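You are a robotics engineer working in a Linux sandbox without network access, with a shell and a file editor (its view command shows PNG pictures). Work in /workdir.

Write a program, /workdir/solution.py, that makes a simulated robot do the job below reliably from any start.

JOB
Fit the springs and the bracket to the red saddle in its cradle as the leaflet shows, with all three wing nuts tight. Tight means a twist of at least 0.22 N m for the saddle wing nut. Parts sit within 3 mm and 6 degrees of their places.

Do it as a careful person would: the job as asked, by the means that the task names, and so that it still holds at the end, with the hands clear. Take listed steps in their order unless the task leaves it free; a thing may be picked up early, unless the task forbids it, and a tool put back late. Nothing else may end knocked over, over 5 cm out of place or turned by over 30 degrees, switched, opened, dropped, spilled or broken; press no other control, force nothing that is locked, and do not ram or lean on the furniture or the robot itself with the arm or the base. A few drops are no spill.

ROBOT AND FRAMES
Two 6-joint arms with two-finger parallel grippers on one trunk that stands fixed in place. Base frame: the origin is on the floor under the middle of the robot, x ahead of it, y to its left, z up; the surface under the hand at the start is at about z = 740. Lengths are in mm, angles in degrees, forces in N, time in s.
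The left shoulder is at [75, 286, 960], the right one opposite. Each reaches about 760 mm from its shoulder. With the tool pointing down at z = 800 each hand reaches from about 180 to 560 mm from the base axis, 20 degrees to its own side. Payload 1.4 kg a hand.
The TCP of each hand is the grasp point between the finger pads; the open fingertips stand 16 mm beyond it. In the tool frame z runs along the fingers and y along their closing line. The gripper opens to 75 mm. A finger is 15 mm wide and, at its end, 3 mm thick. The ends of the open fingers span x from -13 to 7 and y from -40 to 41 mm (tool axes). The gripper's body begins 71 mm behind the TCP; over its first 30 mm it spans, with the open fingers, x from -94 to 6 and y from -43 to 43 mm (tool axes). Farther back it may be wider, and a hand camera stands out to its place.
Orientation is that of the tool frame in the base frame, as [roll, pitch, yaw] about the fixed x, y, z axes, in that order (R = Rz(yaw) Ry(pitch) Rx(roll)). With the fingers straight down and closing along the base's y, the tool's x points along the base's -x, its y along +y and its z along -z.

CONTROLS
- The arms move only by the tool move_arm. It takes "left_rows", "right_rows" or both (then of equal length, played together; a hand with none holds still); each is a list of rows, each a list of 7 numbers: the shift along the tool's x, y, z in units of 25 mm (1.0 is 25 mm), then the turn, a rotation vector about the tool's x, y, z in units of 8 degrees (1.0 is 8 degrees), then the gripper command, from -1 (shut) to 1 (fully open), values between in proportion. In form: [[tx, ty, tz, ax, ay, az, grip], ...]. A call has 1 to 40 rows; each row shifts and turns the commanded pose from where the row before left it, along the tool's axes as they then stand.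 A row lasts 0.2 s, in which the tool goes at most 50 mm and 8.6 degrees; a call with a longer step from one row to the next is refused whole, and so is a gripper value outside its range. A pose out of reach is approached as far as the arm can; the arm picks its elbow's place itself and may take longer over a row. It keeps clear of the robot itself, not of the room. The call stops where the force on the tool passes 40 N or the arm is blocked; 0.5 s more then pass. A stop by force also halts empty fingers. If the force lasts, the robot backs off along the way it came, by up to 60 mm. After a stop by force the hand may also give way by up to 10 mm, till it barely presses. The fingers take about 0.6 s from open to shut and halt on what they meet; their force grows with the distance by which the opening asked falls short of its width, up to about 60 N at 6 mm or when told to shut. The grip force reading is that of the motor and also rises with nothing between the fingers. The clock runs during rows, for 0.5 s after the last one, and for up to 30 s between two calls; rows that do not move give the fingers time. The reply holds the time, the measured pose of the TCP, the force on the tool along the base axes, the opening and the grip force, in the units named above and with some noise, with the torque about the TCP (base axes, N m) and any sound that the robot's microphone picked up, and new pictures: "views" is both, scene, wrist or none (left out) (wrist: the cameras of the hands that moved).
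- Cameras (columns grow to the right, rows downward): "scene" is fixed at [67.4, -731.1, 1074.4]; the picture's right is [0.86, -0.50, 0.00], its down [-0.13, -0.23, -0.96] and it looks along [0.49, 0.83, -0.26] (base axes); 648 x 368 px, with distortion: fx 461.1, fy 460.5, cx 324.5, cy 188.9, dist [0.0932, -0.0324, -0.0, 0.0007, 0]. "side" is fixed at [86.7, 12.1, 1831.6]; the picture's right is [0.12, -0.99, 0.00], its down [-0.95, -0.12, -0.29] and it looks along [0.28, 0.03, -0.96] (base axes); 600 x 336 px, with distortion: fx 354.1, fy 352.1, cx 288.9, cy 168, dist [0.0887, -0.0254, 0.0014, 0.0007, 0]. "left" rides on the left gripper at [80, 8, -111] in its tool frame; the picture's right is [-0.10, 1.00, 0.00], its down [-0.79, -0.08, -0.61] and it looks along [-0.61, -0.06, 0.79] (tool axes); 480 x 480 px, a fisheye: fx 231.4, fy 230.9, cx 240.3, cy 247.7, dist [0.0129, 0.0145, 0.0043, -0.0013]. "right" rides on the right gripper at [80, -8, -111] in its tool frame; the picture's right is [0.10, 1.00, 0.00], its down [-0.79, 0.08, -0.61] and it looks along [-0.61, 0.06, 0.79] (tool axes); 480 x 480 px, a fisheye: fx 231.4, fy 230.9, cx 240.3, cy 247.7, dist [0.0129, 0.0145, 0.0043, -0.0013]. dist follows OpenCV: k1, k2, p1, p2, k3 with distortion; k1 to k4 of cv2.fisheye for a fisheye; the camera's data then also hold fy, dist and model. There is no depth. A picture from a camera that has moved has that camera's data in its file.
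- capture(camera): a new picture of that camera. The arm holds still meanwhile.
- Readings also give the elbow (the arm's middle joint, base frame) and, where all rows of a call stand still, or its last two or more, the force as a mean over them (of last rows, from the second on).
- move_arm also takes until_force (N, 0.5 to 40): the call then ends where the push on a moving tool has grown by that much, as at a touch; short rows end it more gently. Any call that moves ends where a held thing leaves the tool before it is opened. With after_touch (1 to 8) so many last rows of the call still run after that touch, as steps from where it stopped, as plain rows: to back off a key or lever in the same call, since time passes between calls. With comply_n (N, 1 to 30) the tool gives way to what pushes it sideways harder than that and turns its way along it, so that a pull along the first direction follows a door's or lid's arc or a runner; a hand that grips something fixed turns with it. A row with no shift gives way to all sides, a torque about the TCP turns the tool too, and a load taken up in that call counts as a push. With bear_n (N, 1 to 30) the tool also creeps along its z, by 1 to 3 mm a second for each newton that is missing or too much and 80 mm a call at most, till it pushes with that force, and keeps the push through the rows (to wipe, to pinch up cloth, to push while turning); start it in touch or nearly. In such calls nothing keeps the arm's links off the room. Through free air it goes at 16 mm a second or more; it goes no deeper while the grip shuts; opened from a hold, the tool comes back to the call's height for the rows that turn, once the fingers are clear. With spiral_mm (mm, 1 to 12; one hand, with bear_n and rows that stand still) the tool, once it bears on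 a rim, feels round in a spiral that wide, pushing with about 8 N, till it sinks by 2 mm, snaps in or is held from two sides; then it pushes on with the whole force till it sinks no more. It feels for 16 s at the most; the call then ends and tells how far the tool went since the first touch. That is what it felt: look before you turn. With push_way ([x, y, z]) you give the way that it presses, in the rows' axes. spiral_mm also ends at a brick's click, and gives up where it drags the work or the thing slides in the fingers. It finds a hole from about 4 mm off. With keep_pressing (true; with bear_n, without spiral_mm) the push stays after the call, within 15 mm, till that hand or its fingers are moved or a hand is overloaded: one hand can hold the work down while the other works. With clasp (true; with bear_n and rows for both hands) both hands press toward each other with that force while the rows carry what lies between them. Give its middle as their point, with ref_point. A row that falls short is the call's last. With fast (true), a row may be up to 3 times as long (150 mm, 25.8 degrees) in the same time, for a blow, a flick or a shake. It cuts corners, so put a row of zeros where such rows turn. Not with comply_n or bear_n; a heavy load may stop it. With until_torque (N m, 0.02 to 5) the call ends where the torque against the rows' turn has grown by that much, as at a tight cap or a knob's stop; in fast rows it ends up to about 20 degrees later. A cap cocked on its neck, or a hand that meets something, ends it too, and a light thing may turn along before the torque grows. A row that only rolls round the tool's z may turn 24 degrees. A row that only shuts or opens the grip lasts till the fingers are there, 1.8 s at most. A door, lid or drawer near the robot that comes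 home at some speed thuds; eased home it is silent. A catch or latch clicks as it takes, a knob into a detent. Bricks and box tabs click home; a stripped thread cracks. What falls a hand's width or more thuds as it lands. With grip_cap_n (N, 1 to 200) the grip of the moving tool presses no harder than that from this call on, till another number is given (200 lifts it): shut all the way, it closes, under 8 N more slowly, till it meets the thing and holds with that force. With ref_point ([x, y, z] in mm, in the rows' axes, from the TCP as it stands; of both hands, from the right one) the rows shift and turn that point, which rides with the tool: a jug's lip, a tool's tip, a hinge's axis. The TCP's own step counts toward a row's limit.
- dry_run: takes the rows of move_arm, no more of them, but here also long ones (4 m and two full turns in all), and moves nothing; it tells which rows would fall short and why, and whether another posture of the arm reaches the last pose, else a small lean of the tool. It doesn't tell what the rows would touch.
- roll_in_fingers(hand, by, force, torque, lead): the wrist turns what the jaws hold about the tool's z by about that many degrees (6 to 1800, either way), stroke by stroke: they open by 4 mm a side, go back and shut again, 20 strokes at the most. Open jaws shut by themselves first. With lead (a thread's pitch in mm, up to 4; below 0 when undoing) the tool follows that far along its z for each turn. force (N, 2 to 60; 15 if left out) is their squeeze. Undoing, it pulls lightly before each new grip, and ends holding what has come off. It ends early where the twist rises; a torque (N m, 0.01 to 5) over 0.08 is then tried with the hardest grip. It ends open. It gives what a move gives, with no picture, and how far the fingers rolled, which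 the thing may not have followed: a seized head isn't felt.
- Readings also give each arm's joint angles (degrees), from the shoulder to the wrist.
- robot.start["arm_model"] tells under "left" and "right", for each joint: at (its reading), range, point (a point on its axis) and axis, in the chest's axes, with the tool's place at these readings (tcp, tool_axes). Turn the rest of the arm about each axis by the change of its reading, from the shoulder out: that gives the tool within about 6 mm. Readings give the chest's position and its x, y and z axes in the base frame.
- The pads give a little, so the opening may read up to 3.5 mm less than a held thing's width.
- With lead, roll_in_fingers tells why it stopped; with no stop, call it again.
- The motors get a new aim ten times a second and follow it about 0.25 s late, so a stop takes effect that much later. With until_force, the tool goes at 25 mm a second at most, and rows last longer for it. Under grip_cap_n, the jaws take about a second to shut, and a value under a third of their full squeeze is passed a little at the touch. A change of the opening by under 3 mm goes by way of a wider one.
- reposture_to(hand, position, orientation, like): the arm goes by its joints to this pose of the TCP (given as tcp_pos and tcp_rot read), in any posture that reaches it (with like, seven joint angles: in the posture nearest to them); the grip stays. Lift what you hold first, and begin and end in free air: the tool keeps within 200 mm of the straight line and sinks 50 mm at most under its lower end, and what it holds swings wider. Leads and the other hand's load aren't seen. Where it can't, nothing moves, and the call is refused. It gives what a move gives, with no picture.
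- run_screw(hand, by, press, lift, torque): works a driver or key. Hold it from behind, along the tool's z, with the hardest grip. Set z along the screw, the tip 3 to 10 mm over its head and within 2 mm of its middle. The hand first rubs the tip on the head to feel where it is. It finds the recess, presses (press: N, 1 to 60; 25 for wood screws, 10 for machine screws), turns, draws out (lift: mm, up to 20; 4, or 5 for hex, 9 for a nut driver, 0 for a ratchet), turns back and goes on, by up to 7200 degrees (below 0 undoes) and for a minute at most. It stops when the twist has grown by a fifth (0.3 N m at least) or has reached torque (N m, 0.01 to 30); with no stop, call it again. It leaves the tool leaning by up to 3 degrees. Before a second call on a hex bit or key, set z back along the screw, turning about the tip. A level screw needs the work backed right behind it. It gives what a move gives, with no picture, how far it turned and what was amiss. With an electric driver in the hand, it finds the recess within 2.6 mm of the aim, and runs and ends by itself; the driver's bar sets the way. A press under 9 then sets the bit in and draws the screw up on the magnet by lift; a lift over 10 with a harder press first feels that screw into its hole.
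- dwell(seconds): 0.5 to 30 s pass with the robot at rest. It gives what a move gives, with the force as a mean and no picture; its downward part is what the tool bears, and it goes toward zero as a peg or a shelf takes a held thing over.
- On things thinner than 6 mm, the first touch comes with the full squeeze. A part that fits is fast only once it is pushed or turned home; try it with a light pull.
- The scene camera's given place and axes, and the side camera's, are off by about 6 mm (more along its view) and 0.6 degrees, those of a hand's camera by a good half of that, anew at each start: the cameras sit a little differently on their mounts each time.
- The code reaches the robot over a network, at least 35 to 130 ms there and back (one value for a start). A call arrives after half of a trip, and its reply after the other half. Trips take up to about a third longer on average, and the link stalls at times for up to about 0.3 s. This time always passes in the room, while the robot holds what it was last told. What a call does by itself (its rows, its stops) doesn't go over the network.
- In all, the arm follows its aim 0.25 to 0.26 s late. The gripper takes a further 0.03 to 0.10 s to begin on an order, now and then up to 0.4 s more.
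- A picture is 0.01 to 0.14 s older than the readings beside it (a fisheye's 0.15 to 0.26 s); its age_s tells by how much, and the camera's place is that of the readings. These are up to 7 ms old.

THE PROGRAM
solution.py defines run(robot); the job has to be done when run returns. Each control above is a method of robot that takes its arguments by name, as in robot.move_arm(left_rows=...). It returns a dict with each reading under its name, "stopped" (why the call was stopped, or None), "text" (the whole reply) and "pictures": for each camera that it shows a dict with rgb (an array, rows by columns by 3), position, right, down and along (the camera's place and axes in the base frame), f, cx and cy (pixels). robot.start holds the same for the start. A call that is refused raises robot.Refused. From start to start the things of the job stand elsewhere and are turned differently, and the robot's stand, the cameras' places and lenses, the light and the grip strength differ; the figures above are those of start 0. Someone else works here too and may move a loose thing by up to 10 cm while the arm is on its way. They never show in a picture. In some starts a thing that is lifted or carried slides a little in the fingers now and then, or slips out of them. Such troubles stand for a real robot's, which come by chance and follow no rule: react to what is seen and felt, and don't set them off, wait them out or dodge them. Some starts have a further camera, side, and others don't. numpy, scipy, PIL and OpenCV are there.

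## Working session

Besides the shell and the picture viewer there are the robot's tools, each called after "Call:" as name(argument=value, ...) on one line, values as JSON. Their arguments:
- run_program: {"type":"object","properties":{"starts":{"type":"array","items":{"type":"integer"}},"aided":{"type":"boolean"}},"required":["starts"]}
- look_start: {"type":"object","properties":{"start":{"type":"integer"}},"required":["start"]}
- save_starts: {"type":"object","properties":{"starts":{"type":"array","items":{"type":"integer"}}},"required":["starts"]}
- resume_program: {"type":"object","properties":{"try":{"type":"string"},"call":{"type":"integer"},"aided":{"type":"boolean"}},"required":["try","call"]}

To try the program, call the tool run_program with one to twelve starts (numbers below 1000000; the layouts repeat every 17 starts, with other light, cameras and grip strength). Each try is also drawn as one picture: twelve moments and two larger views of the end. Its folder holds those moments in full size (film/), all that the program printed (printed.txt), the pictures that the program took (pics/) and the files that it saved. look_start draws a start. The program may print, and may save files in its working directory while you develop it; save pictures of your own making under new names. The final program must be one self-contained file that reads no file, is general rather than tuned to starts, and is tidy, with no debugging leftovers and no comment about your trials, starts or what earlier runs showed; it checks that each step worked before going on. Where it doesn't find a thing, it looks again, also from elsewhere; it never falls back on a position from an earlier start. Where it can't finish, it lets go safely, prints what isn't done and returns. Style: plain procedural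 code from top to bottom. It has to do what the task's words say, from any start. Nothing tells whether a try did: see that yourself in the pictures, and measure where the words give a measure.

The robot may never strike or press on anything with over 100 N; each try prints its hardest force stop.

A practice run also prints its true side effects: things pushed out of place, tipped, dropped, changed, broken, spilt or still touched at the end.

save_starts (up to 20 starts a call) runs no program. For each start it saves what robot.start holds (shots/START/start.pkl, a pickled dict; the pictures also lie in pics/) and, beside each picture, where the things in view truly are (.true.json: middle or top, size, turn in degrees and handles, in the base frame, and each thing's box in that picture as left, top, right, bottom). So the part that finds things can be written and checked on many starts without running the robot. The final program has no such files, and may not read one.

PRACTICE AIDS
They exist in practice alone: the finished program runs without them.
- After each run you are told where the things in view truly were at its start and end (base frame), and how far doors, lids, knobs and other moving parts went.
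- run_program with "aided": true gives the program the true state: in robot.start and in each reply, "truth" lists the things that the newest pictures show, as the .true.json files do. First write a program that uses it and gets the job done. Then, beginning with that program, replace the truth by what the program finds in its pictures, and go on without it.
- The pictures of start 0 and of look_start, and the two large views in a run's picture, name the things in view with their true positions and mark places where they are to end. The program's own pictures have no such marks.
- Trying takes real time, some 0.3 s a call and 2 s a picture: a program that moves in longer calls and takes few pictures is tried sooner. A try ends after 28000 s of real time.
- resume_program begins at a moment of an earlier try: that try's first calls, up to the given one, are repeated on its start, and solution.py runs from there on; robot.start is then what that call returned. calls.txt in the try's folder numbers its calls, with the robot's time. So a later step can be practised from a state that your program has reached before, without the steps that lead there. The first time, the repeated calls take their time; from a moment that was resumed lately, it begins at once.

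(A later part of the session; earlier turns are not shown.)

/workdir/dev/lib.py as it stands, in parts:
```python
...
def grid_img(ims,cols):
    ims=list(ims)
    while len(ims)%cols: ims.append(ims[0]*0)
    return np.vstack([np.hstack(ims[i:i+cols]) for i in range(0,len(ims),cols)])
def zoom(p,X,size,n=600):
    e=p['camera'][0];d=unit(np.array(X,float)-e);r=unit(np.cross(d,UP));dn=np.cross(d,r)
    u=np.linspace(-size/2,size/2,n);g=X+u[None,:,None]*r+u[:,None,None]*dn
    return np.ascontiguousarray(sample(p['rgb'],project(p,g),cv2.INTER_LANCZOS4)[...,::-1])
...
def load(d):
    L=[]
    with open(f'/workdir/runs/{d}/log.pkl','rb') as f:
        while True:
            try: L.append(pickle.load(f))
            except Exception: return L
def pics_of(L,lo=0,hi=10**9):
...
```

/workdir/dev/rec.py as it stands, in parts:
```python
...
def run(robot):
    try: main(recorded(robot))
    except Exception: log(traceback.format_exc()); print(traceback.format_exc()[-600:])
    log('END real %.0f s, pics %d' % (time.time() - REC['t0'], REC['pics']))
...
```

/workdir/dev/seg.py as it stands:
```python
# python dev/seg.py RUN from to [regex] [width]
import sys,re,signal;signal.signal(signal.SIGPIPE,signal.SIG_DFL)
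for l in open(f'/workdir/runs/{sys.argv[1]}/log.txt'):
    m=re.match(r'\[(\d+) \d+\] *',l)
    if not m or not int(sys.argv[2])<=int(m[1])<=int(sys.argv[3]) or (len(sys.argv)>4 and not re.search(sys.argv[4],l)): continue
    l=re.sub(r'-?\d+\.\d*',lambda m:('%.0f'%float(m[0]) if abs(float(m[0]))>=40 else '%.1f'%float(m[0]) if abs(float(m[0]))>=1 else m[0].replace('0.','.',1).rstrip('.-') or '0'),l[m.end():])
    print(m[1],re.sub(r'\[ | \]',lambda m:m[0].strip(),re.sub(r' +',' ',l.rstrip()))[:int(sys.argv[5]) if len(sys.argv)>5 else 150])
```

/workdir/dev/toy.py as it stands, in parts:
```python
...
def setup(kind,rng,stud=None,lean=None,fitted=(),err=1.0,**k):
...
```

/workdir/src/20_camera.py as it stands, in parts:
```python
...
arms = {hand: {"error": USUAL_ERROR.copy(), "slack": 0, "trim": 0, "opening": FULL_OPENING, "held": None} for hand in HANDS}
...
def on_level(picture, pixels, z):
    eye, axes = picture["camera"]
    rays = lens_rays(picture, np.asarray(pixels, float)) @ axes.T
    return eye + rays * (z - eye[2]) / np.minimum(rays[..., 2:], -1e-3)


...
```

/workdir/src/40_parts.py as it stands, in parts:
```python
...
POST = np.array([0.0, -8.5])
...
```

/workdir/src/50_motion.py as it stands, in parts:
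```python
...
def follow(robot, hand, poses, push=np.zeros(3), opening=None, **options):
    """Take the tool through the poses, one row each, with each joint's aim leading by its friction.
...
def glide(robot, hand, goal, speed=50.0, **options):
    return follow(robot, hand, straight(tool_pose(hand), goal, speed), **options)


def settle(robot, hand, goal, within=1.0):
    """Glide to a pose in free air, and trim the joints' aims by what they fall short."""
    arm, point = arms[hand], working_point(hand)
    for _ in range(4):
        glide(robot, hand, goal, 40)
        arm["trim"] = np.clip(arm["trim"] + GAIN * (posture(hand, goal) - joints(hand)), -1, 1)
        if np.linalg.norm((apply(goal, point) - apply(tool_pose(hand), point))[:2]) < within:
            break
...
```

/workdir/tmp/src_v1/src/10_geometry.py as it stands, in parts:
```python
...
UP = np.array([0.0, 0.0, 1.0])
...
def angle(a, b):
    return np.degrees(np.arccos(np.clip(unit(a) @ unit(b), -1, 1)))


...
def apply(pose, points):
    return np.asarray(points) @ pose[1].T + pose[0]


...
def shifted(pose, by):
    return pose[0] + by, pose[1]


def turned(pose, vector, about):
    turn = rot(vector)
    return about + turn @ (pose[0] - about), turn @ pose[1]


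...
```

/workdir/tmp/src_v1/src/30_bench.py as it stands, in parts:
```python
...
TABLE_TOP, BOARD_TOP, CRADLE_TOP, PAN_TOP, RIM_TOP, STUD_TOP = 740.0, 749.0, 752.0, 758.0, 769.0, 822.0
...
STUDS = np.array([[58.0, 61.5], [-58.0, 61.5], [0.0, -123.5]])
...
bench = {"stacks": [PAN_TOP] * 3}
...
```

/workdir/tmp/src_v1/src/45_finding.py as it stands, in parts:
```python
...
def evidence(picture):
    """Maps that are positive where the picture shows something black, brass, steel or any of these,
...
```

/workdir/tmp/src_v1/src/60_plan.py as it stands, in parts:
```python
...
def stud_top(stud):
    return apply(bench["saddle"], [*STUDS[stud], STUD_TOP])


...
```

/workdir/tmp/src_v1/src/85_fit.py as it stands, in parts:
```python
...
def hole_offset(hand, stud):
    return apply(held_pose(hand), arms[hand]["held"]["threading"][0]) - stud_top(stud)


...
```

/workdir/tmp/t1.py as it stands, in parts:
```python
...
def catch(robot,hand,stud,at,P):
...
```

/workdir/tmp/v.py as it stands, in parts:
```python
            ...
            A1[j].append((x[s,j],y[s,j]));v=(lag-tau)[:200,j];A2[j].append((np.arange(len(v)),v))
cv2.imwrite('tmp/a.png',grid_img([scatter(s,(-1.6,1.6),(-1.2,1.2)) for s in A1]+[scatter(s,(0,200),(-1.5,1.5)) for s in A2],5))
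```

```bash
cd /workdir; cat > tmp/t2.py <<'E'
import sys;sys.path.insert(0,'tmp')
from t1 import *
P=types.SimpleNamespace(**{**D,**eval('dict(%s)'%sys.argv[1])})
for seed in range(100):
    W,hand,st,axes=setup(P.kind,np.random.default_rng(seed),err=P.err)
    h=arms[hand]['held'];h['threading']=(h['threading'][0],P.sg*h['threading'][1],P.th);at=partial(on_stud,hand,st,axes)
    d=at(0,1)[0]-at(0)[0];A=np.c_[d,np.cross(UP,d),UP];tr=[];mv=W.move_arm
    def rec(**k):
        for row in [k[hand+'_rows']]:
            r=mv(**{hand+'_rows':row});tr.append((W.rel()[0]-[*STUDS[st],STUD_TOP])@A)
        return r
    W.move_arm=rec
    catch(W,hand,st,at,P);p=tr[-1]
    if not(np.hypot(*p[:2])<2 and p[2]<-2.5): print(seed,W.info,'land',tr[-2],'end',p)
E
python tmp/t2.py "press=1.5,side=4,th=28,dith=1.5,n=13,fade=8,s0=3.5"
```

```text
12 l st0 r415 lean8 mu0.6 ch0 e[-2.  -0.2  1.5] q3 80 land [ 4.31 -3.12 -0.23] end [-4.29 -3.3   0.13]
18 l st0 r461 lean26 mu0.4 ch1 e[-0.4  1.6  0.8] q3 106 land [ 4.28  3.04 -0.6 ] end [-0.74  1.3   0.04]
19 l st2 r430 lean25 mu0.7 ch0 e[-0.8  0.9  0.7] q3 110 land [2.38 3.43 0.92] end [-19.35   2.82  -0.94]
21 l st0 r400 lean24 mu0.6 ch0 e[-2.4  2.3  1.5] q3 123 land [3.46 4.9  0.43] end [-18.06   7.75  -1.28]
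24 l st0 r443 lean20 mu0.8 ch1 e[ 1.1 -1.9  1.4] q3 106 land [ 4.55 -3.59 -0.61] end [ 0.22 -3.17  0.05]
25 l st1 r351 lean7 mu0.4 ch0 e[-0.8  3.3  2.9] q3 94 land [ 2.33 -3.94  0.94] end [-5.69 -4.06  0.49]
37 l st2 r480 lean16 mu0.7 ch1 e[-2.3  0.9  2.2] q3 82 land [ 2.82 -5.22  0.21] end [-6.3  -5.65  0.06]
49 l st2 r459 lean28 mu0.7 ch0 e[ 2.1 -0.5 -0.1] q3 125 land [ 7.71  1.64 -1.82] end [-7.14  0.83  0.36]
56 l st1 r402 lean8 mu0.8 ch1 e[ 3.1 -2.   0.2] q3 86 land [ 3.65  4.64 -0.09] end [3.75 4.59 0.02]
59 l st2 r459 lean6 mu0.8 ch0 e[-1.6  3.2  0.4] q3 73 land [ 0.21 -2.01  2.14] end [-14.06  -2.57   0.96]
78 l st0 r435 lean20 mu0.8 ch1 e[ 1.1  3.8 -0.7] q3 119 land [ 5.85  3.81 -1.36] end [-19.21   4.64  -1.24]
```

```bash
cd /workdir; for s in 103 105 106 110 112; do python dev/seg.py 012_start$s 0 9999 'lowered|FITTED' 100 | grep -B1 FITTED | grep -v '^--' | paste - - | awk '{$1="";print}' | cut -c1-150; done
```

```text
 lowered [.53 -1.3 1.1] [-1.9 -.5 1.1] 28.9 100 FITTED pad 0 [.52 -.21 -.75] sup .68 TRUE [-1, -1, -1] z758 t0/0
 lowered [-1.5 .37 .82] [-1.1 .4 .3] 29.2 129 FITTED pad 1 [-.05 1.0 -.36] sup .55 TRUE [1, -1, -2] z758 t0/0
 lowered [.15 -1.4 2.0] [-.4 .5 .4] 30.3 222 FITTED pad 2 [.08 -.68 -.2] sup .57 TRUE [1, -2, -4] z758 t0/0
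 lowered [-.69 .55 4.8] [-.8 .2 1.0] 26.2 318 FITTED spring 0 [.21 -.58 -.4] sup .48 TRUE [0, 0, 0] z766 t0/0
 lowered [.94 1.2 2.4] [.3 .7 1.2] 26.2 608 FITTED spring 1 [.32 .79 -1.5] sup .58 TRUE [-2, -2, 2] z766 t0/0
 lowered [1.4 .18 1.6] [-.4 -.5 .9] 24.5 656 FITTED spacer 2 [-.62 .04 1.1] sup .69 TRUE [1, 0, 0] z766 t0/0
 lowered [-4.5 -.35 1.9] [-1.0 -.4 .6] 29.6 704 FITTED cup 0 [-.5 .44 -1.4] sup .63 TRUE [0, -1, 0] z799 t0/0
 lowered [-3.5 -1.7 .42] [.4 -.9 4.2] 27.5 772 FITTED cup 1 [-.24 .65 .58] sup .59 TRUE [2, 0, -1] z799 t0/0
 FITTED bracket 2 [.25 .54 .56] sup .30 TRUE [-3, -3, 7] z808 t4/0 1303 lowered [.31 .42 .42] [-1.7 .5 -.2] 19.4
 FITTED washer 0 [.57 .55 .58] sup .57 TRUE [-1, 1, -3] z808 t15/0
 lowered [-.42 -1.2 .24] [-.8 0 1.3] 28.6 98 FITTED pad 0 [-.59 -.86 -1.1] sup .78 TRUE [0, 2, 0] z758 t0/0
 lowered [1.1 -2.4 -.87] [0 -.2 3.0] 30.8 153 FITTED pad 1 [-.05 -.95 -.65] sup .72 TRUE [0, 1, -1] z758 t0/0
 lowered [4.2 5.1 .27] [.7 -.5 2.2] 29.5 275 FITTED pad 2 [.43 1.6 1.1] sup .74 TRUE [-2, -1, -1] z758 t180/0
 lowered [-2.1 -4.0 1.6] [.2 .8 3.1] 26.8 369 FITTED spring 0 [-.9 .5 -.92] sup .42 TRUE [-3, 5, 6] z770 t2/0
 lowered [1.6 -1.4 .16] [-.4 -.4 .5] 30.6 90 FITTED pad 0 [.42 -.28 -.37] sup .66 TRUE [-1, 1, 0] z758 t0/0
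 lowered [-6.4 -2.6 1.5] [-2.0 -1.2 5.3] 29.7 146 NOT FITTED pad 1 [-.36 .03 -.28] sup .13 TRUE [-14, -13, -1] z758 t0/0
 lowered [-.65 -1.2 .92] [1.6 -.6 4.3] 30.6 177 FITTED pad 1 [-.32 .28 -.33] sup .62 TRUE [-1, -2, 0] z758 t0/0
 lowered [4.4 6.0 1.2] [.4 .9 2.4] 29.4 575 NOT FITTED pad 2 [.09 .01 .01] sup .08 TRUE [9, 2, -1] z758 t0/0
 lowered [-3.4 -2.2 -.63] [-1.4 .2 .9] 30.4 765 FITTED pad 2 [-.54 -.05 -1.1] sup .82 TRUE [2, 0, 0] z758 t0/0
 lowered [-1.2 -.7 -2.4] [2.1 -.6 2.1] 26.2 891 FITTED spring 0 [-.28 .19 -.44] sup .52 TRUE [-7, -1, 7] z771 t0/0
 lowered [3.1 3.0 .33] [-.3 -2.2 2.4] 26.9 947 FITTED spring 1 [.03 .55 -.98] sup .64 TRUE [-3, -3, 1] z766 t6/0
 lowered [-2.0 -.45 4.9] [2.9 1.5 3.8] 24.4 1021 FITTED spacer 2 [.18 1.1 .38] sup .83 TRUE [2, 1, 0] z766 t0/0
 lowered [1.8 4.3 13.2] [1.0 -1.3 7.2] 27.6 1947 FITTED cup 0 [-.06 -.38 -1.2] sup .67 TRUE [-1, 0, 1] z799 t0/0
 lowered [.1 .4 .52] [.6 -.2 .1] 28.9 89 FITTED pad 0 [-.1 -.21 -.91] sup .79 TRUE [0, 0, -1] z758 t0/0
 lowered [3.3 1.3 .36] [-.2 -.2 1.7] 29.6 134 FITTED pad 1 [.02 -.09 -.87] sup .75 TRUE [-1, -2, 1] z758 t0/0
 lowered [-2.5 -2.1 1.7] [-1.6 -2.3 3.3] 30.4 332 FITTED pad 2 [-1.4 -.11 -1.3] sup .83 TRUE [0, -1, -1] z758 t0/0
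 lowered [-1.2 -3.4 .63] [1.3 1.0 6.0] 26.0 458 FITTED spring 0 [-.23 -.41 .41] sup .46 TRUE [-3, 6, 3] z770 t3/0
 lowered [.55 2.5 2.3] [-1.6 -2.4 3.3] 26.3 534 FITTED spring 1 [-.6 .7 -.68] sup .59 TRUE [3, 1, 0] z766 t0/0
 lowered [.86 -.71 4.5] [1.3 -1.4 4.4] 24.2 645 FITTED spacer 2 [-.55 .02 1.3] sup .55 TRUE [0, 1, 3] z768 t6/0
 lowered [.83 1.5 3.7] [3.3 .3 2.9] 27.8 1289 FITTED cup 0 [-.18 .68 -.38] sup .73 TRUE [0, 0, -1] z799 t0/0
 lowered [-1.1 .2 .62] [-.6 -.1 3.5] 29.6 1316 FITTED cup 1 [-.32 -.62 -.71] sup .64 TRUE [0, 0, 0] z799 t0/0
 lowered [.02 -.72 -.34] [.3 -1.0 2.2] 29.1 92 FITTED pad 0 [-.01 -.49 -.93] sup .77 TRUE [2, 0, -1] z758 t0/0
 lowered [.79 -3.1 -.21] [-1.4 -.8 3.3] 28.5 126 FITTED pad 1 [-.22 -.85 -.86] sup .75 TRUE [2, 1, -1] z758 t0/0
```

```bash
cd /workdir; python dev/seg.py 012_start105 98 195 'PLAN|shut|held|STOP|TEXT|SET|PUT|LOOK|found pad' 140; echo; python dev/seg.py 012_start106 648 704 'PLAN|shut|held|STOP|TEXT|SET|PUT|LOOK|found pad' 140;  python dev/seg.py 012_start106 891 920 'PLAN|shut|held|STOP|TEXT|SET|PUT|LOOK|found spr' 140; echo; python dev/seg.py 012_start103 1102 1127 'PLAN|shut|held|STOP|TEXT|SET|PUT|LOOK|found was' 140; python dev/seg.py 012_start103 1959 1984 'PLAN|shut|held|STOP|TEXT|SET|PUT|LOOK|found was' 140; for a in "105 109,114" "105 165,170" "106 655,658" "106 902,907" "103 1111,1115"; do set -- $a; sed -n $2p runs/012_start$1/calls.txt | tr '\n' ';'; echo; done
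```

```text
98 PLAN pad 1 [485 -104 756] tilt .00 left grip 8.8 lean 25.0 w 32 True 12.2
109 shut 30.8 32 [-2.2 1.5 2.2] [2.8 -2.1 1.3]
112 held pad w .00 sup .00 [-.01 0 0] [0 0 0] TRUE [-8, 7, -31] z749 t0/1
113 STOPPED stopped in row 1 (left hand): the held thing left the tool; the commanded pose is now the measured one
116 LOOK [487 -104 756]
125 found pad [481 -101 756] tilt .00 sup .71 area 538 rough 17.1
125 PLAN pad 1 [481 -101 756] tilt .00 left grip 8.9 lean 25.0 w 32 True 12.3
137 shut 30.8 32 [-1.6 -.27 1.9] [-.9 1.1 .5]
140 held pad w 30.8 sup .91 [.71 -.22 .31] [.41 1.9 -.29] TRUE [-1, 3, 0] z772 t1/3
140 PUT ON pad 1 3.3 [-2.0 14.8 122 25.9 23.8 56]
143 held pad w 30.8 sup .83 [-.99 -.12 .96] [.25 -1.1 .03] TRUE [-2, 4, -1] z833 t19/18
153 PLAN pad 2 [637 -146 752] tilt 154 right grip 8.9 lean 42 w 32 False -23.7
166 shut 29.0 32 [2.8 .42 -.66] [-.5 .3 1.8]
168 held pad w 29.0 sup .28 [.38 .52 5.3] [.45 2.0 1.5] TRUE [9, 1, 4] z757 t29/151
168 SET DOWN pad [460 -128 773] [41 62 78 51 39.4 -75]
169 STOPPED stopped in row 30 (right hand): the held thing left the tool; the commanded pose is now the measured one
173 LOOK [465 -138 809]
182 found pad [476 -129 756] tilt .00 sup .61 area 585 rough 9.4
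182 PLAN pad 2 [476 -129 756] tilt .00 right grip 9.1 lean 22.5 w 32 True 12.7
192 shut 30.1 32 [-.05 -.22 1.2] [.3 -1.3 1.3]
194 held pad w 30.1 sup .82 [.49 .32 -.57] [.09 -2.2 .02] TRUE [-3, 7, -1] z773 t180/2
194 PUT ON pad 2 3.4 [41 61 45 54 -3.2 -4.5]

650 held pad w 28.5 sup .69 [-.11 -.12 .05] [-.1 .31 .1] TRUE [0, -1, -1] z831 t14/17
656 SET DOWN pad [334 531 758] [37.3 37.2 109 27.9 5.2 37.0]
657 STOPPED stopped in row 9 (left hand): the held thing left the tool; the commanded pose is now the measured one
661 LOOK [497 171 863]
671 found pad [491 75 765] tilt .46 sup .33 area 400 rough 13.2
671 LOOK [491 75 765]
681 found pad [493 76 765] tilt .25 sup .34 area 501 rough 9.5
681 PLAN pad 2 [493 76 765] tilt .25 left grip 6.3 lean -10.0 w 32 False 7.7
690 shut 12.7 32 [9.7 -2.1 1.6] [4.9 .6 .7]
693 LOOK [492 80 765]
704 found pad [482 82 764] tilt .00 sup .59 area 359 rough 19.9
704 PLAN pad 2 [482 82 764] tilt .00 left grip 8.1 lean 2.5 w 32 True 11.8
891 PLAN spring 1 [741 -195 754] tilt 90 right grip 7.5 lean 48 w 28 False 7.8
902 shut 26.7 28 [4.7 .34 12.9] [2.3 -.4 .9]
905 held spring w 26.7 sup .43 [-.01 .46 -.31] [-.57 .02 -.52] TRUE [-9, 1, 6] z748 t2/88
905 SET DOWN spring [339 -89 782] [58 53 93 54 32.5 -58]
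906 STOPPED stopped in row 7 (right hand): the held thing left the tool; the commanded pose is now the measured one
910 LOOK [741 -173 826]
919 found spring [727 -202 760] tilt .00 sup .45 area 634 rough 148
919 PLAN spring 1 [727 -202 760] tilt .00 right grip 8.8 lean 48 w 28 True 10.5

1102 PLAN washer 0 [388 357 741] tilt .00 left grip 6.8 lean .00 w 22 True 9.9
1111 shut 19.4 22 [-1.1 .01 1.8] [-.5 0 .9]
1113 held washer w 19.4 sup .76 [.02 0 .07] [-.15 .5 -.01] TRUE [0, -1, 0] z768 t1/1
1113 PUT ON washer 0 3.1 [-6.9 58 50 69 .34 -107]
1114 STOPPED stopped in row 11 (left hand): the held thing left the tool; the commanded pose is now the measured one
1118 LOOK [405 344 785]
1126 found washer [388 355 741] tilt .00 sup .84 area 260 rough 5.4
1126 PLAN washer 0 [388 355 741] tilt .00 left grip 6.8 lean .00 w 22 True 9.8
1959 PLAN washer 1 [392 357 741] tilt .00 left grip 6.6 lean 5.0 w 22 True 11.5
1968 shut 19.0 22 [-1.5 -.6 1.8] [-.2 .1 2.3]
1970 held washer w 19.0 sup .77 [2.3 .29 -.16] [0 .57 0] TRUE [0, -1, -1] z765 t1/1
1970 PUT ON washer 1 5.0 [-10.5 34.6 91 51 -4.7 -71]
1971 STOPPED stopped in row 8 (left hand): the held thing left the tool; the commanded pose is now the measured one
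1975 LOOK [447 209 868]
1983 PLAN washer 1 [569 -147 750] tilt .00 right grip 4.8 lean 42 w 22 True 6.9
109 268.6 s move_arm;110 270.4 s move_arm;111 272.0 s dwell;112 272.1 s capture;113 273.0 s move_arm;114 273.8 s reposture_to;
165 380.9 s move_arm;166 382.1 s move_arm;167 383.9 s move_arm;168 384.0 s capture;169 390.9 s move_arm;170 391.8 s reposture_to;
655 1172.4 s move_arm;656 1174.2 s move_arm;657 1176.8 s move_arm;658 1177.5 s reposture_to;
902 1663.6 s move_arm;903 1665.0 s move_arm;904 1666.5 s dwell;905 1666.6 s capture;906 1669.0 s move_arm;907 1669.8 s reposture_to;
1111 2285.0 s move_arm;1112 2286.8 s move_arm;1113 2286.8 s capture;1114 2289.9 s move_arm;1115 2290.7 s reposture_to;
```

```bash
cd /workdir; cat > tmp/t3.py <<'E'
import os;os.environ['OMP_NUM_THREADS']=os.environ['OPENBLAS_NUM_THREADS']='1'
import sys;sys.path.insert(0,'dev')
import lib
from toy import *
from multiprocessing import Pool
D=dict(th=14,s0=3.5,press=1.5,side=3,dith=1,n=13,land=-3,err=1.2,sw=4,rear=1.5,side2=2,ns=16,v=0,turns=2)
FIT=[('cup',0),('cup',1),('spacer',2)]
def one(a):
    seed,p=a;P=types.SimpleNamespace(**p)
    W,hand,stud,axes=setup('bracket',np.random.default_rng(seed),stud=2,err=P.err,fitted=FIT);robot=W
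    h=arms[hand]['held'];h['threading']=(h['threading'][0],h['threading'][1],P.th);at=partial(on_stud,hand,stud,axes)
    H=lambda:apply(W.rel(),np.c_[STUDS-POST,np.zeros(3)])-np.c_[STUDS,np.full(3,822)]
    settle(robot,hand,at(12,P.s0,1),3);settle(robot,hand,at(6,P.s0,1),1.2)
    glide(robot,hand,at(P.land,P.s0,1),15)
    o=hole_offset(hand,stud);z=max(o[2],-3);h0=H()[2]
    back=at(0)[0]-at(0,1)[0];cross=np.cross(UP,back)
    t=np.linspace(0,1,P.n)
    poses=[at(z-1,P.s0,1)]*2+[at(z-2,P.s0*(1-k),1) for k in t];F=[-P.press*UP]*2+[-P.press*UP+P.side*k*back+P.dith*np.sin(i*np.pi/2)*cross for i,k in enumerate(t)]
    t=np.linspace(0,1,8)[1:]
    poses+=[at(-4-10*k,0,1-k*(1-6/P.th)) for k in t];F+=[-P.press*UP+P.side*back for k in t]
    follow(robot,hand,poses,F);h1=H()[2];o1=hole_offset(hand,stud);nose=np.hypot(*h1[:2])<2 and h1[2]<-3
    if not nose:
        if P.v: print(seed,W.info,'land',h0,'nose',h1,'read',o1)
        return 0,np.nan
    t=np.arange(P.ns*P.turns+1)/P.ns
    home=lambda tip:shifted(at(-14,0,tip/P.th),o1*[1,1,0]*.5)
    poses=[home(x) for x in np.linspace(6,4.3-P.rear,4)]+[turned(home(4.3-P.rear),P.sw*min(1,.4+k/2)*np.sin(2*np.pi*k)*UP,stud_top(stud)) for k in t]
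    follow(robot,hand,poses,P.side2*back-UP);h2=H()
    follow(robot,hand,[home(x) for x in np.linspace(4.3-P.rear,-1,5)],-UP);h3=H()
    ok=h3[:,2].max()<-3
    if P.v and not ok: print(seed,W.info,'sweep',h2.ravel().round(1),'end',h3[:,2])
    return 1,ok
if __name__=='__main__':
  with Pool(2) as pool:
    base=eval('dict(%s)'%sys.argv[2])
    for v in sys.argv[3:]:
        p={**D,**base,**eval('dict(%s)'%v)};R=np.array(pool.map(one,[(s,p) for s in range(int(sys.argv[1]))]),float)
        print(v,np.nanmean(R,0),flush=True)
E
time python tmp/t3.py 30 "" "v=1"
```

```text
v=1 [0.77 1.  ]
4 l st2 r438 lean31 mu0.9 ch1 e[0.3 1.9 0.4] q3 96 land [-1.38 -6.38 -0.88] nose [-1.32 -5.69 -0.28] read [ 0.44  1.72 -2.14]
16 l st2 r497 lean12 mu0.9 ch0 e[-0.5  0.7 -0.4] q3 37 land [ 2.59 -6.25 -0.63] nose [ 1.68 -2.27 -0.01] read [ 1.12  4.57 -2.79]
18 l st2 r449 lean3 mu0.8 ch1 e[ 1.1 -0.4  0.7] q3 56 land [-4.75 -3.73 -0.2 ] nose [-4.43 -2.97 -0.05] read [-0.32  4.84 -3.57]
25 l st2 r401 lean4 mu0.8 ch0 e[-0.3 -0.2  1.2] q3 73 land [-1.21 -5.03 -0.52] nose [-1.19 -5.01 -0.16] read [-0.04  2.55 -1.85]
26 l st2 r514 lean25 mu0.9 ch1 e[-0.5 -0.1 -0.3] q3 42 land [-4.51 -4.6  -0.31] nose [-4.64 -3.99 -0.06] read [-1.33  3.45 -2.56]
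14 l st2 r523 lean30 mu0.7 ch1 e[1.5 0.  0.6] q3 60 land [-3.86 -5.02 -0.38] nose [-3.71 -3.62  0.  ] read [ 0.37  3.76 -1.53]
23 l st2 r548 lean25 mu0.7 ch0 e[ 0.4 -0.6 -0.4] q3 36 land [-3.6  -3.04  0.18] nose [-3.58 -2.97  0.05] read [-0.18  1.44 -2.62]
real	0m11.652s
user	0m21.662s
sys	0m0.240s
```

```bash
cd /workdir; time python tmp/t3.py 60 "side=4,press=1,dith=1.5" "" th=20 th=20,press=0.3 th=20,side=5,dith=2 th=20,side2=1 th=20,turns=1 th=20,rear=.7 th=20,err=2
```

```text
 [0.97 0.9 ]
th=20 [0.88 0.98]
th=20,press=0.3 [0.87 0.94]
th=20,side=5,dith=2 [0.88 0.94]
th=20,side2=1 [0.88 0.96]
th=20,turns=1 [0.88 0.87]
th=20,rear=.7 [0.88 1.  ]
th=20,err=2 [0.78 0.89]
real	3m7.936s
user	5m47.691s
sys	0m0.994s
```

```bash
cd /workdir; cat > dev/pics.py <<'E'
# python dev/pics.py cols scale RUN n n n RUN n ...
import sys;sys.path.insert(0,'dev')
from lib import *
ims=[]
for a in sys.argv[3:]:
    if 'start' in a: L={e['n']:e['shot']['rgb'] for e in load(a) if e['kind']=='pic'};run=a;continue
    n=min(L,key=lambda k:abs(k-int(a)));im=cv2.resize(np.ascontiguousarray(L[n][...,::-1]),None,fx=float(sys.argv[2]),fy=float(sys.argv[2]),interpolation=cv2.INTER_AREA)
    cv2.putText(im,f'{run[9:]} {n}',(2,14),0,.5,(255,255,0));ims.append(im)
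cv2.imwrite('tmp/a.png',grid_img(ims,int(sys.argv[1])))
E
rm -f tmp/a.png; python dev/pics.py 4 .75 012_start103 787 797 805 847 868 012_start110 1331 1414 1424; python dev/seg.py 012_start110 1316 1445 'held|loose|level|seen' 120
```

```text
1319 loose bracket [.18 .63 0] sup .69
1321 loose bracket [.1 .16 0] sup .67
1328 held bracket w 21.3 sup .64 [-1.4 .42 .67] [-.99 -.74 -.43] TRUE [-2, -2, -1] z761 t1/1
1331 held bracket w 21.3 sup .72 [-.03 .13 .06] [.01 -.24 .09] TRUE [0, -1, 1] z826 t13/13
1338 level [-14.3 25.9 -28.7] dz -26.7 [1.7 3.5 -4.1]
1341 held bracket w 21.3 sup .43 [-7.9 .39 1.0] [-2.2 -8.7 -3.3] TRUE [1, -1, 0] z839 t8/9
1348 level [-5.0 6.5 -18.5] dz -16.5 [3.5 -.9 -1.3]
1351 held bracket w 21.3 sup .66 [-6.4 -.86 -.1] [1.4 -7.7 -1.3] TRUE [1, -2, -2] z841 t7/6
1358 level [-8.0 26.1 -21.7] dz -19.7 [2.1 3.2 -1.1]
1361 held bracket w 21.3 sup .56 [-11.9 -.23 -1.5] [.56 -12.4 -.03] TRUE [2, -2, -3] z841 t6/6
1368 level [8.0 -1.0 -10.8] dz -8.8 [3.0 -2.1 0]
1372 held bracket w 21.3 sup .47 [-15.8 .01 -6.5] [-.18 -16.7 1.8] TRUE [0, -1, -5] z758 t25/26
1379 level [90 -39.9 -31.4] dz -29.4 [-3.5 1.3 .1]
1383 held bracket w 21.3 sup .27 [-11.1 -.39 -10.6] [.06 -16.0 1.1] TRUE [2, 7, -16] z738 t20/39
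1391 level [97 -49 -12.1] dz -10.1 [2.4 -1.7 10.6]
1401 loose bracket [1.6 1.4 0] sup .71
1403 loose bracket [.73 -.69 0] sup .71
1412 held bracket w 21.3 sup .58 [1.5 .93 -1.2] [-.23 .14 -.37] TRUE [-1, -1, -2] z755 t2/2
1415 held bracket w 21.3 sup .69 [-.33 .18 .34] [-.08 .35 -.2] TRUE [-1, -1, 1] z826 t13/14
1422 level [-15.2 17.0 -22.7] dz -20.7 [2.5 .2 -1.1]
1425 held bracket w 21.3 sup .12 [-1.6 .53 .46] [.1 -2.3 2.5] TRUE [-1, -2, 2] z827 t12/13
1433 loose bracket [2.4 -.66 0] sup .16
```

View /workdir/tmp/a.png

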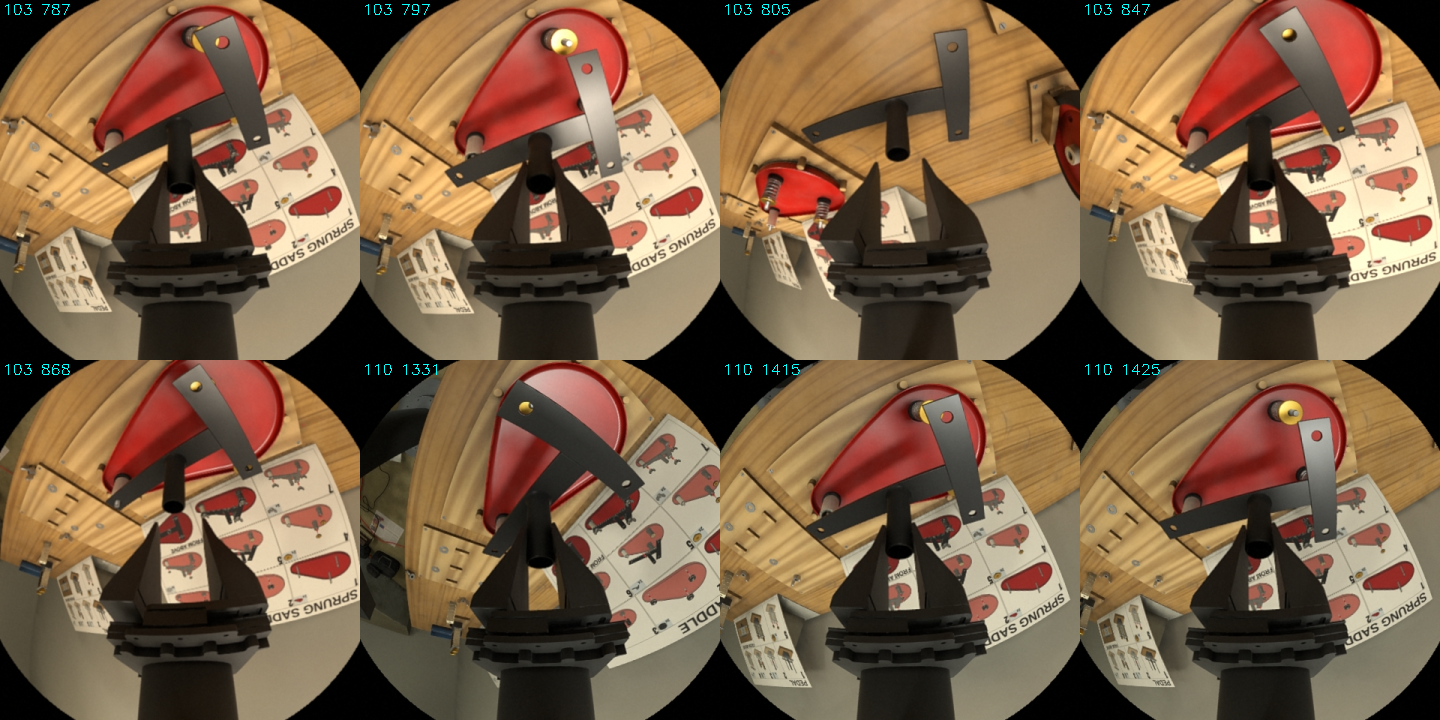

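```bash
cd /workdir; python - <<'E'
import pickle
T=pickle.load(open('tmp/layouts.pkl','rb'))
for l in (1,3,4,8):
    print(l,[(t['name'][-6:],t['centre'],t['tilt']) for t in T[l] if t['name'] in('coil spring','nose spacer')])
E
python dev/seg.py 012_start103 55 580 'found sp|PLAN spr|LOOK|RAKE|loose spr|shut' 84 | cut -c1-90 | sed 's/tilt /t/;s/found //;s/area /a/;s/rough /r/' | paste - - | head -60
```

```text
1 [('spring', [751.0, -185.0, 760.0], 0), ('spring', [517.0, -115.0, 769.0], 0), ('spacer', [503.0, -64.0, 759.0], 69)]
3 [('spring', [572.0, -210.0, 769.0], 0), ('spring', [288.0, -241.0, 754.0], 90), ('spacer', [413.0, -262.0, 762.0], 0)]
4 [('spring', [733.0, -194.0, 760.0], 0), ('spring', [522.0, -276.0, 760.0], 0), ('spacer', [597.0, -162.0, 771.0], 0)]
8 [('spring', [697.0, -225.0, 760.0], 0), ('spring', [366.0, -295.0, 760.0], 0), ('spacer', [634.0, -62.0, 771.0], 0)]
64 spacer [503 -64 759] t70 sup .68 a952 r5.0	64 spring [517 -116 769] t.00 sup .47 a610 r65
64 spring [751 -185 760] t.00 sup .42 a765 r51	64 spacer [642 -32.1 762] t87 sup .28 a91 r4.4
64 spacer [646 267 759] t89 sup .31 a92 r5.7	64 spacer [645 45 759] t87 sup .38 a80 r9.4
64 spacer [641 187 762] t90 sup .37 a74 r5.7	64 spacer [644 100 760] t87 sup .29 a56 r9.5
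64 LOOK [356 -149 751]	73 spring [493 -109 771] t90 sup .34 a32.3 r24.2
83 shut 28.9 32 [-.73 -.08 2.2] [-.9 .8 .2]	112 shut 29.2 32 [-.73 .34 1.3] [2.1 -1.2 1.8]
140 shut 30.6 32 [-.76 1.0 1.6] [.5 -.2 2.2]	149 LOOK [379 443 752]
169 shut 28.9 32 [-1.2 -.88 -.89] [0 -.6 .5]	178 LOOK [386 398 759]
195 shut 30.3 32 [-1.3 .09 1.7] [0 .3 1.8]	222 LOOK [503 -64 759]
232 spacer [503 -64 760] t70 sup .66 a1029 r5.2	232 spring [516 -115 769] t.00 sup .48 a584 r45
232 LOOK [642 -32.1 762]	242 spacer [651 15.2 754] t88 sup .28 a152 r10.6
242 spacer [650 -50 755] t84 sup .49 a146 r7.4	242 spacer [503 -63 755] t72 sup .69 a587 r1.2
242 LOOK [646 267 759]	253 spacer [636 232 767] t61 sup .29 a157 r11.5
253 spacer [652 296 753] t82 sup .31 a182 r10.3	253 spacer [647 331 776] t11.7 sup .18 a66 r3.3
253 LOOK [645 45 759]	262 spacer [650 119 756] t90 sup .33 a116 r10.4
262 spacer [650 65 756] t87 sup .36 a112 r10.3	262 spacer [647 -2.0 759] t89 sup .27 a108 r8.1
262 spacer [649 173 757] t89 sup .31 a94 r9.3	262 LOOK [641 187 762]
271 spacer [647 268 760] t86 sup .35 a138 r8.7	271 spacer [647 214 761] t90 sup .34 a136 r10.7
271 spacer [648 144 758] t88 sup .32 a141 r10.7	271 LOOK [493 -109 771]
281 spring [516 -116 769] t.00 sup .48 a591 r43	281 PLAN spring 0 [516 -116 769] t.00 left grip 9.3 lean 35.0 w 28 True 12.0
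284 loose spring [.4 .77 0] sup .41	287 loose spring [-2.4 5.7 0] sup .40
290 loose spring [1.6 -.66 0] sup .37	297 shut 26.5 28 [-3.6 3.3 -5.3] [.1 .2 .6]
318 LOOK [651 15.2 754]	327 spacer [651 77 755] t89 sup .40 a150 r13.6
327 spacer [649 33.3 757] t84 sup .32 a83 r14.7	327 LOOK [503 -63 755]
337 spacer [503 -64 759] t72 sup .63 a1065 r5.4	337 LOOK [647 331 776]
347 spacer [636 291 769] t62 sup .22 a167 r9.7	347 spacer [643 235 766] t64 sup .38 a162 r10.6
347 spacer [650 327 755] t84 sup .34 a123 r5.7	347 LOOK [650 119 756]
356 spacer [651 121 755] t86 sup .32 a158 r11.3	356 spacer [648 6.6 758] t89 sup .34 a136 r8.3
356 spacer [650 183 757] t89 sup .40 a131 r9.4	356 LOOK [647 268 760]
366 spacer [637 220 777] t48 sup .27 a153 r6.0	366 spacer [649 324 758] t83 sup .39 a116 r6.1
366 spacer [649 242 758] t87 sup .28 a84 r15.4	366 LOOK [648 144 758]
375 spacer [634 166 772] t68 sup .26 a152 r10.7	375 spacer [638 113 776] t48 sup .30 a157 r8.8
375 spacer [639 270 775] t53 sup .36 a160 r7.5	375 PLAN spring 1 [751 -185 760] t.00 right grip 6.6 lean 52 w 28 True 7.9
379 loose spring [3.5 1.1 0] sup .34	383 LOOK [751 -185 760]
393 spring [760 -183 754] t90 sup .48 a837 r59	393 LOOK [651 77 755]
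402 spacer [649 66 757] t88 sup .35 a132 r12.3	402 spacer [647 -41 771] t30.9 sup .38 a184 r6.8
402 LOOK [648 6.6 758]	412 spacer [641 -31.7 765] t50 sup .25 a164 r3.7
412 spacer [712 -98 762] t.00 sup .20 a140 r4.6	412 spacer [648 8.7 757] t80 sup .31 a111 r8.2
412 LOOK [650 183 757]	420 spacer [636 218 776] t73 sup .29 a162 r10.4
420 spacer [638 164 775] t46 sup .28 a147 r7.3	420 spring [640 104 774] t47 sup .32 a125 r16.4
420 LOOK [649 324 758]	429 spacer [645 316 767] t71 sup .31 a133 r5.6
429 spacer [646 198 762] t85 sup .30 a152 r5.8	429 LOOK [639 270 775]
438 spacer [631 295 765] t90 sup .26 a128 r10.3	438 spacer [639 187 759] t82 sup .30 a147 r8.5
438 spacer [640 138 775] t54 sup .29 a131 r8.2	438 PLAN spring 1 [760 -183 754] t90 right grip 3.0 lean 50 w 28 False -.41
443 loose spring [6.0 .87 0] sup .49	446 LOOK [712 -98 762]
456 LOOK [640 104 774]	467 spacer [651 132 756] t87 sup .27 a129 r10.0
467 spacer [648 50 758] t80 sup .44 a122 r9.5	467 spacer [633 184 783] t90 sup .31 a121 r13.7
467 LOOK [639 187 759]	476 spacer [647 259 760] t85 sup .39 a131 r9.5
476 spacer [644 206 765] t74 sup .26 a143 r7.9	476 spacer [649 154 757] t86 sup .34 a126 r10.3
476 LOOK [640 138 775]	484 spacer [653 159 753] t90 sup .36 a136 r10.8
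484 spacer [647 213 762] t89 sup .27 a105 r10.9	484 PLAN spring 1 [766 -182 754] t90
484 RAKE spring [766 -182 754] [5.0 81 43 .45 -4.3 84]	487 loose spring [.07 1.3 0] sup .32
495 LOOK [722 -189 754]	506 spring [700 -192 760] t.00 sup .44 a556 r102
506 LOOK [648 50 758]	516 spacer [651 91 755] t86 sup .32 a127 r14.0
516 spacer [650 32.6 756] t87 sup .32 a130 r16.5	516 LOOK [633 184 783]
526 spacer [649 161 757] t84 sup .34 a122 r10.5	526 spacer [649 200 757] t88 sup .31 a111 r8.6
526 LOOK [647 259 760]	535 spacer [644 245 762] t73 sup .26 a164 r15.0
535 spacer [650 324 756] t82 sup .43 a96 r6.3	535 PLAN spring 1 [700 -192 760] t.00 right grip 9.0 lean 42 w 28 True 10.8
539 loose spring [-5.3 -.13 0] sup .38	541 loose spring [-8.8 -1.2 0] sup .38
543 loose spring [-2.2 -.16 0] sup .40	547 shut .00 28 [-.2 -.18 .24] [-1.2 -.4 -.2]
```

```bash
cd /workdir; python dev/seg.py 012_start112 120 166 'found pad|PLAN|loose|shut|down|held|lifted' 140; python dev/seg.py 012_start110 134 200 'found pad|RAKE|loose|landed|raked' 140; python dev/seg.py 012_start105 50 440 'found spr|LOOK|PLAN spr' 100; rm -f tmp/a.png; python dev/pics.py 4 .75 012_start112 128 140 012_start110 137 158
```

```text
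126 PLAN pad 2 [214 -35.3 756] tilt .00 left grip 10.5 lean 5.0 w 32 False 11.9
128 loose pad [12.1 1.8 0] sup .10
138 found pad [214 -35.2 756] tilt .00 sup .76 area 653 rough 7.5
138 PLAN pad 2 [214 -35.2 756] tilt .00 left grip 10.5 lean 5.0 w 32 False 11.9
141 loose pad [6.8 .73 0] sup .07
153 found pad [214 -35.1 756] tilt .00 sup .77 area 657 rough 6.2
153 PLAN pad 2 [214 -35.1 756] tilt .00 left grip 10.5 lean 5.0 w 32 False 11.9
156 loose pad [6.4 .94 0] sup .07
166 found pad [214 -35.2 756] tilt .00 sup .79 area 660 rough 5.8
166 PLAN pad 2 [214 -35.2 756] tilt .00 left grip 10.5 lean 5.0 w 32 False 11.9
134 RAKE pad [734 -83 746] [15.4 80 40 13.6 -24.9 -99]
139 loose pad [3.0 -3.0 0] sup .57
143 landed [-.05 -.5 -2.5] [-.5 -.5 1.4]
144 raked [-39.0 -43 -13.0] [2.6 0 -.3]
156 found pad [730 -88 746] tilt .00 sup .62 area 306 rough 52
156 RAKE pad [730 -88 746] [15.4 80 40 13.4 -24.7 -99]
159 loose pad [3.0 -1.3 0] sup .51
164 landed [2.1 .29 -1.7] [.7 .2 -.2]
165 raked [-40 -39.4 -13.1] [1.9 .5 -.6]
176 found pad [724 -90 746] tilt .00 sup .64 area 297 rough 55
176 RAKE pad [724 -90 746] [13.0 77 50 2.2 -4.0 85]
179 loose pad [1.8 1.2 0] sup .54
181 landed [3.0 .79 .3] [-2.6 .2 .3]
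182 raked [-56 -17.8 -12.3] [1.4 1.2 -.9]
196 found pad [724 -90 746] tilt .00 sup .64 area 331 rough 52
196 RAKE pad [724 -90 746] [13.0 77 50 2.2 -4.0 85]
199 loose pad [1.4 1.7 0] sup .54
63 found spring [285 -242 754] tilt 90 sup .36 area 366 rough 252
63 found spring [570 -211 769] tilt .00 sup .49 area 473 rough 58
63 LOOK [644 -145 751]
116 LOOK [487 -104 756]
125 found spring [568 -210 769] tilt .00 sup .50 area 549 rough 96
173 LOOK [465 -138 809]
275 LOOK [285 -242 754]
283 LOOK [610 412 762]
292 LOOK [568 -210 769]
301 found spring [571 -212 769] tilt .00 sup .49 area 532 rough 56
301 PLAN spring 0 [571 -212 769] tilt .00 right grip 10.2 lean 12.5 w 28 False 7.0
321 LOOK [483 -77 769]
330 found spring [480 -77 769] tilt .00 sup .45 area 498 rough 42
330 LOOK [595 -312 763]
339 PLAN spring 0 [480 -77 769] tilt .00 left grip 9.8 lean 22.5 w 28 True 13.5
413 found spring [283 -243 754] tilt 90 sup .43 area 314 rough 179
413 LOOK [283 -243 754]
422 LOOK [613 412 762]
431 LOOK [596 -321 763]
```

View /workdir/tmp/a.png

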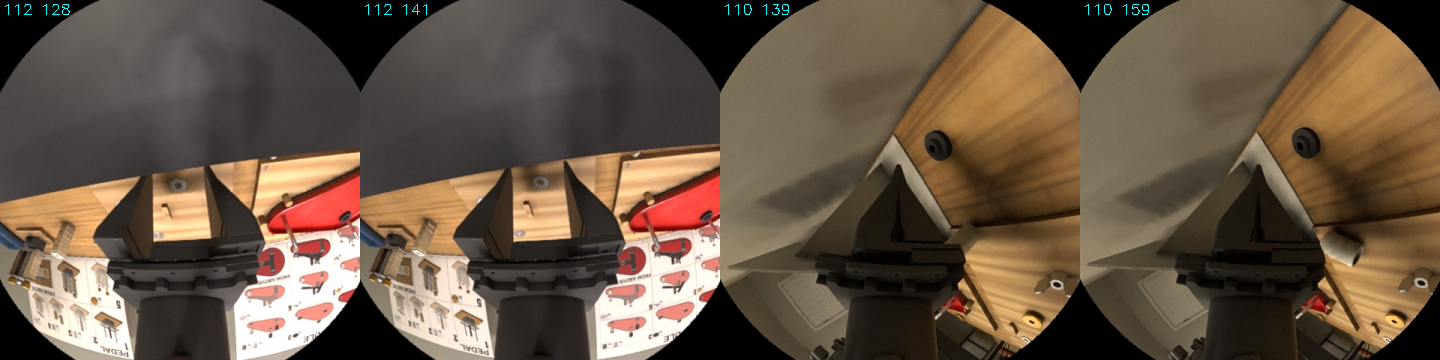

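```bash
cd /workdir; cat > tmp/v.py <<'E'
import sys;sys.path.insert(0,'dev')
from lib import *
L=load('012_start112');P=pics_of(L,0,170)
print(bench['frame'][0])
for p in P:
    if p['n'] in(128,141): print(p['camera'][0],p['tool'][0],p['q'])
ims=[]
for n,px in ((128,[(0,270),(450,197)]),(141,[(0,268),(440,190)])):
    p=[p for p in P if p['n']==n][0]
    for z in (760,800,850,880,890): print(n,z,on_level(p,px,z)[:,:2].ravel())
c=json.load(open('start0/pics/000_side.json'));A=np.c_[c['right'],c['down'],c['along']];e=np.array(c['position'])
u=cv2.undistortPoints(np.array([[[160,258.]],[[473,283.]]]),np.array([[c['f'],0,c['cx']],[0,c['fy'],c['cy']],[0,0,1]]),np.array(c['dist']))[:,0];r=np.c_[u,[1,1]]@A.T
for z in (760,800,850,880,890): print(z,(e+r*(z-e[2])/r[:,2:]).ravel())
Q=sorted(P,key=lambda p:p['camera'][0][0])[3:11]
for p in Q: print(p['n'],p['camera'][0])
cv2.imwrite('tmp/a.png',grid_img([cv2.resize(p['rgb'][...,::-1],(330,330)) for p in Q],4))
T=pickle.load(open('tmp/layouts.pkl','rb'))
print([[int(x) for x in t['centre'][:2]] for l in range(17) for t in T[l] if t['name'] in('saddle','red saddle')][:20])
print([min(int(t['centre'][0]) for t in T[l] if t['name'] in('rubber pad','coil spring','nose spacer','spring cup','saddle washer','saddle wing nut')) for l in range(17)])
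E
rm -f tmp/a.png; python tmp/v.py
```

```text
[362.31 240.56   0.  ]
[124.53 -13.72 912.51] [213.18 -32.75 806.14] [-62.55  31.88 104.18  38.37  -4.05 -61.59]
[126.27 -15.11 914.2 ] [215.24 -35.13 808.29] [-62.41  31.78 103.75  38.35  -3.97 -61.4 ]
128 760 [ 239.59 -417.9   234.72  174.71]
128 800 [ 209.42 -311.89  205.82  125.29]
128 850 [ 171.69 -179.38  169.7    63.51]
128 880 [149.06 -99.87 148.02  26.45]
128 890 [141.51 -73.37 140.79  14.09]
141 760 [ 241.76 -429.09  228.44  154.44]
141 800 [ 211.8  -321.7   201.94  110.46]
141 850 [ 174.35 -187.47  168.81   55.48]
141 880 [ 151.89 -106.93  148.93   22.49]
141 890 [144.4  -80.08 142.31  11.5 ]
760 [  89.7   387.96  760.    132.08 -501.73  760.  ]
800 [  89.59  373.93  800.    130.38 -482.55  800.  ]
850 [  89.45  356.39  850.    128.27 -458.57  850.  ]
880 [  89.36  345.87  880.    127.   -444.19  880.  ]
890 [  89.34  342.36  890.    126.57 -439.39  890.  ]
141 [126.27 -15.11 914.2 ]
149 [184.87 -84.31 949.62]
66 [184.95 -83.12 946.68]
164 [185.14 -83.29 946.92]
136 [185.59 -84.42 948.65]
51 [195.92 289.67 957.63]
36 [199.92  -3.52 938.67]
55 [205.66 153.92 946.86]
[]
[303, 357, 344, 288, 305, 312, 312, 274, 295, 303, 209, 311, 374, 339, 264, 324, 295]
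```

View /workdir/tmp/a.png

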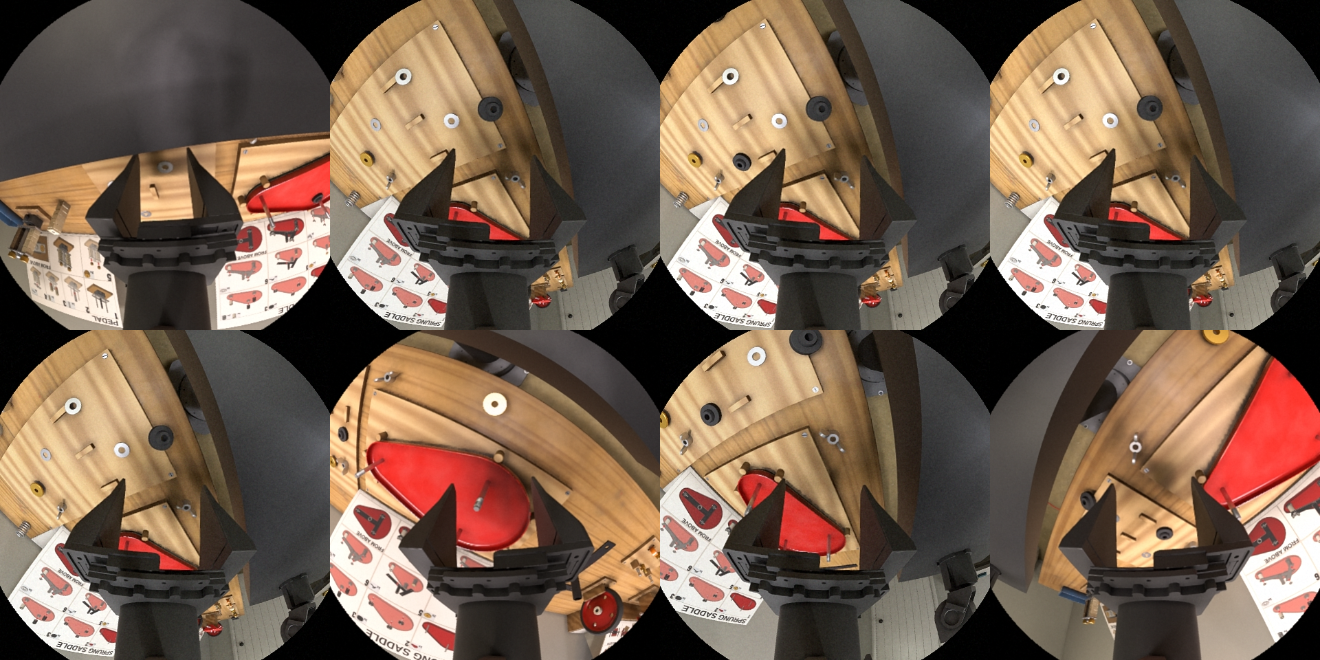

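View /workdir/start0/pics/000_scene.png

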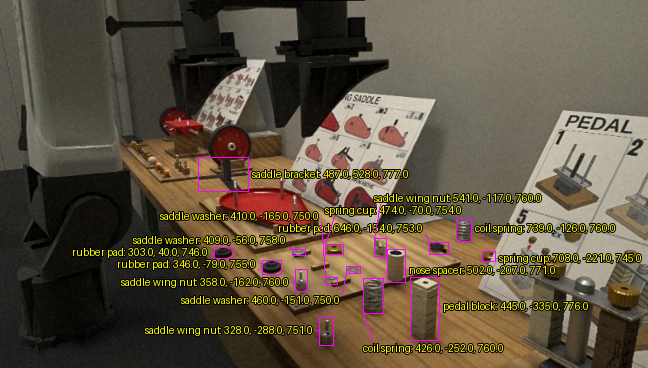

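```bash
cd /workdir
cat > tmp/v.py <<'E'
import sys;sys.path.insert(0,'dev')
from lib import *
ims=[]
for run,lo,hi,X in (('012_start105',276,283,[288,-241,754]),('012_start103',233,242,[650,-20,750]),('012_start105',174,182,[476,-129,756]),('012_start103',384,393,[751,-185,760])):
    P=pics_of(load(run),lo,hi);X=np.array(X,float)
    for p in P[:4]:
        a=zoom(p,X,80,180);d=X-p['camera'][0];cv2.putText(a,'e%.0f d%.0f'%(90-angle(d,-UP),np.linalg.norm(d)),(2,12),0,.45,(255,255,0))
        e=evidence(p);ims+=[a,zoom(dict(p,rgb=np.uint8(128+1.2*e[...,[3,2,0]])),X,80,180)]
cv2.imwrite('tmp/a.png',grid_img(ims,8))
E
rm -f tmp/a.png; python tmp/v.py
```

```text
(no output)
```

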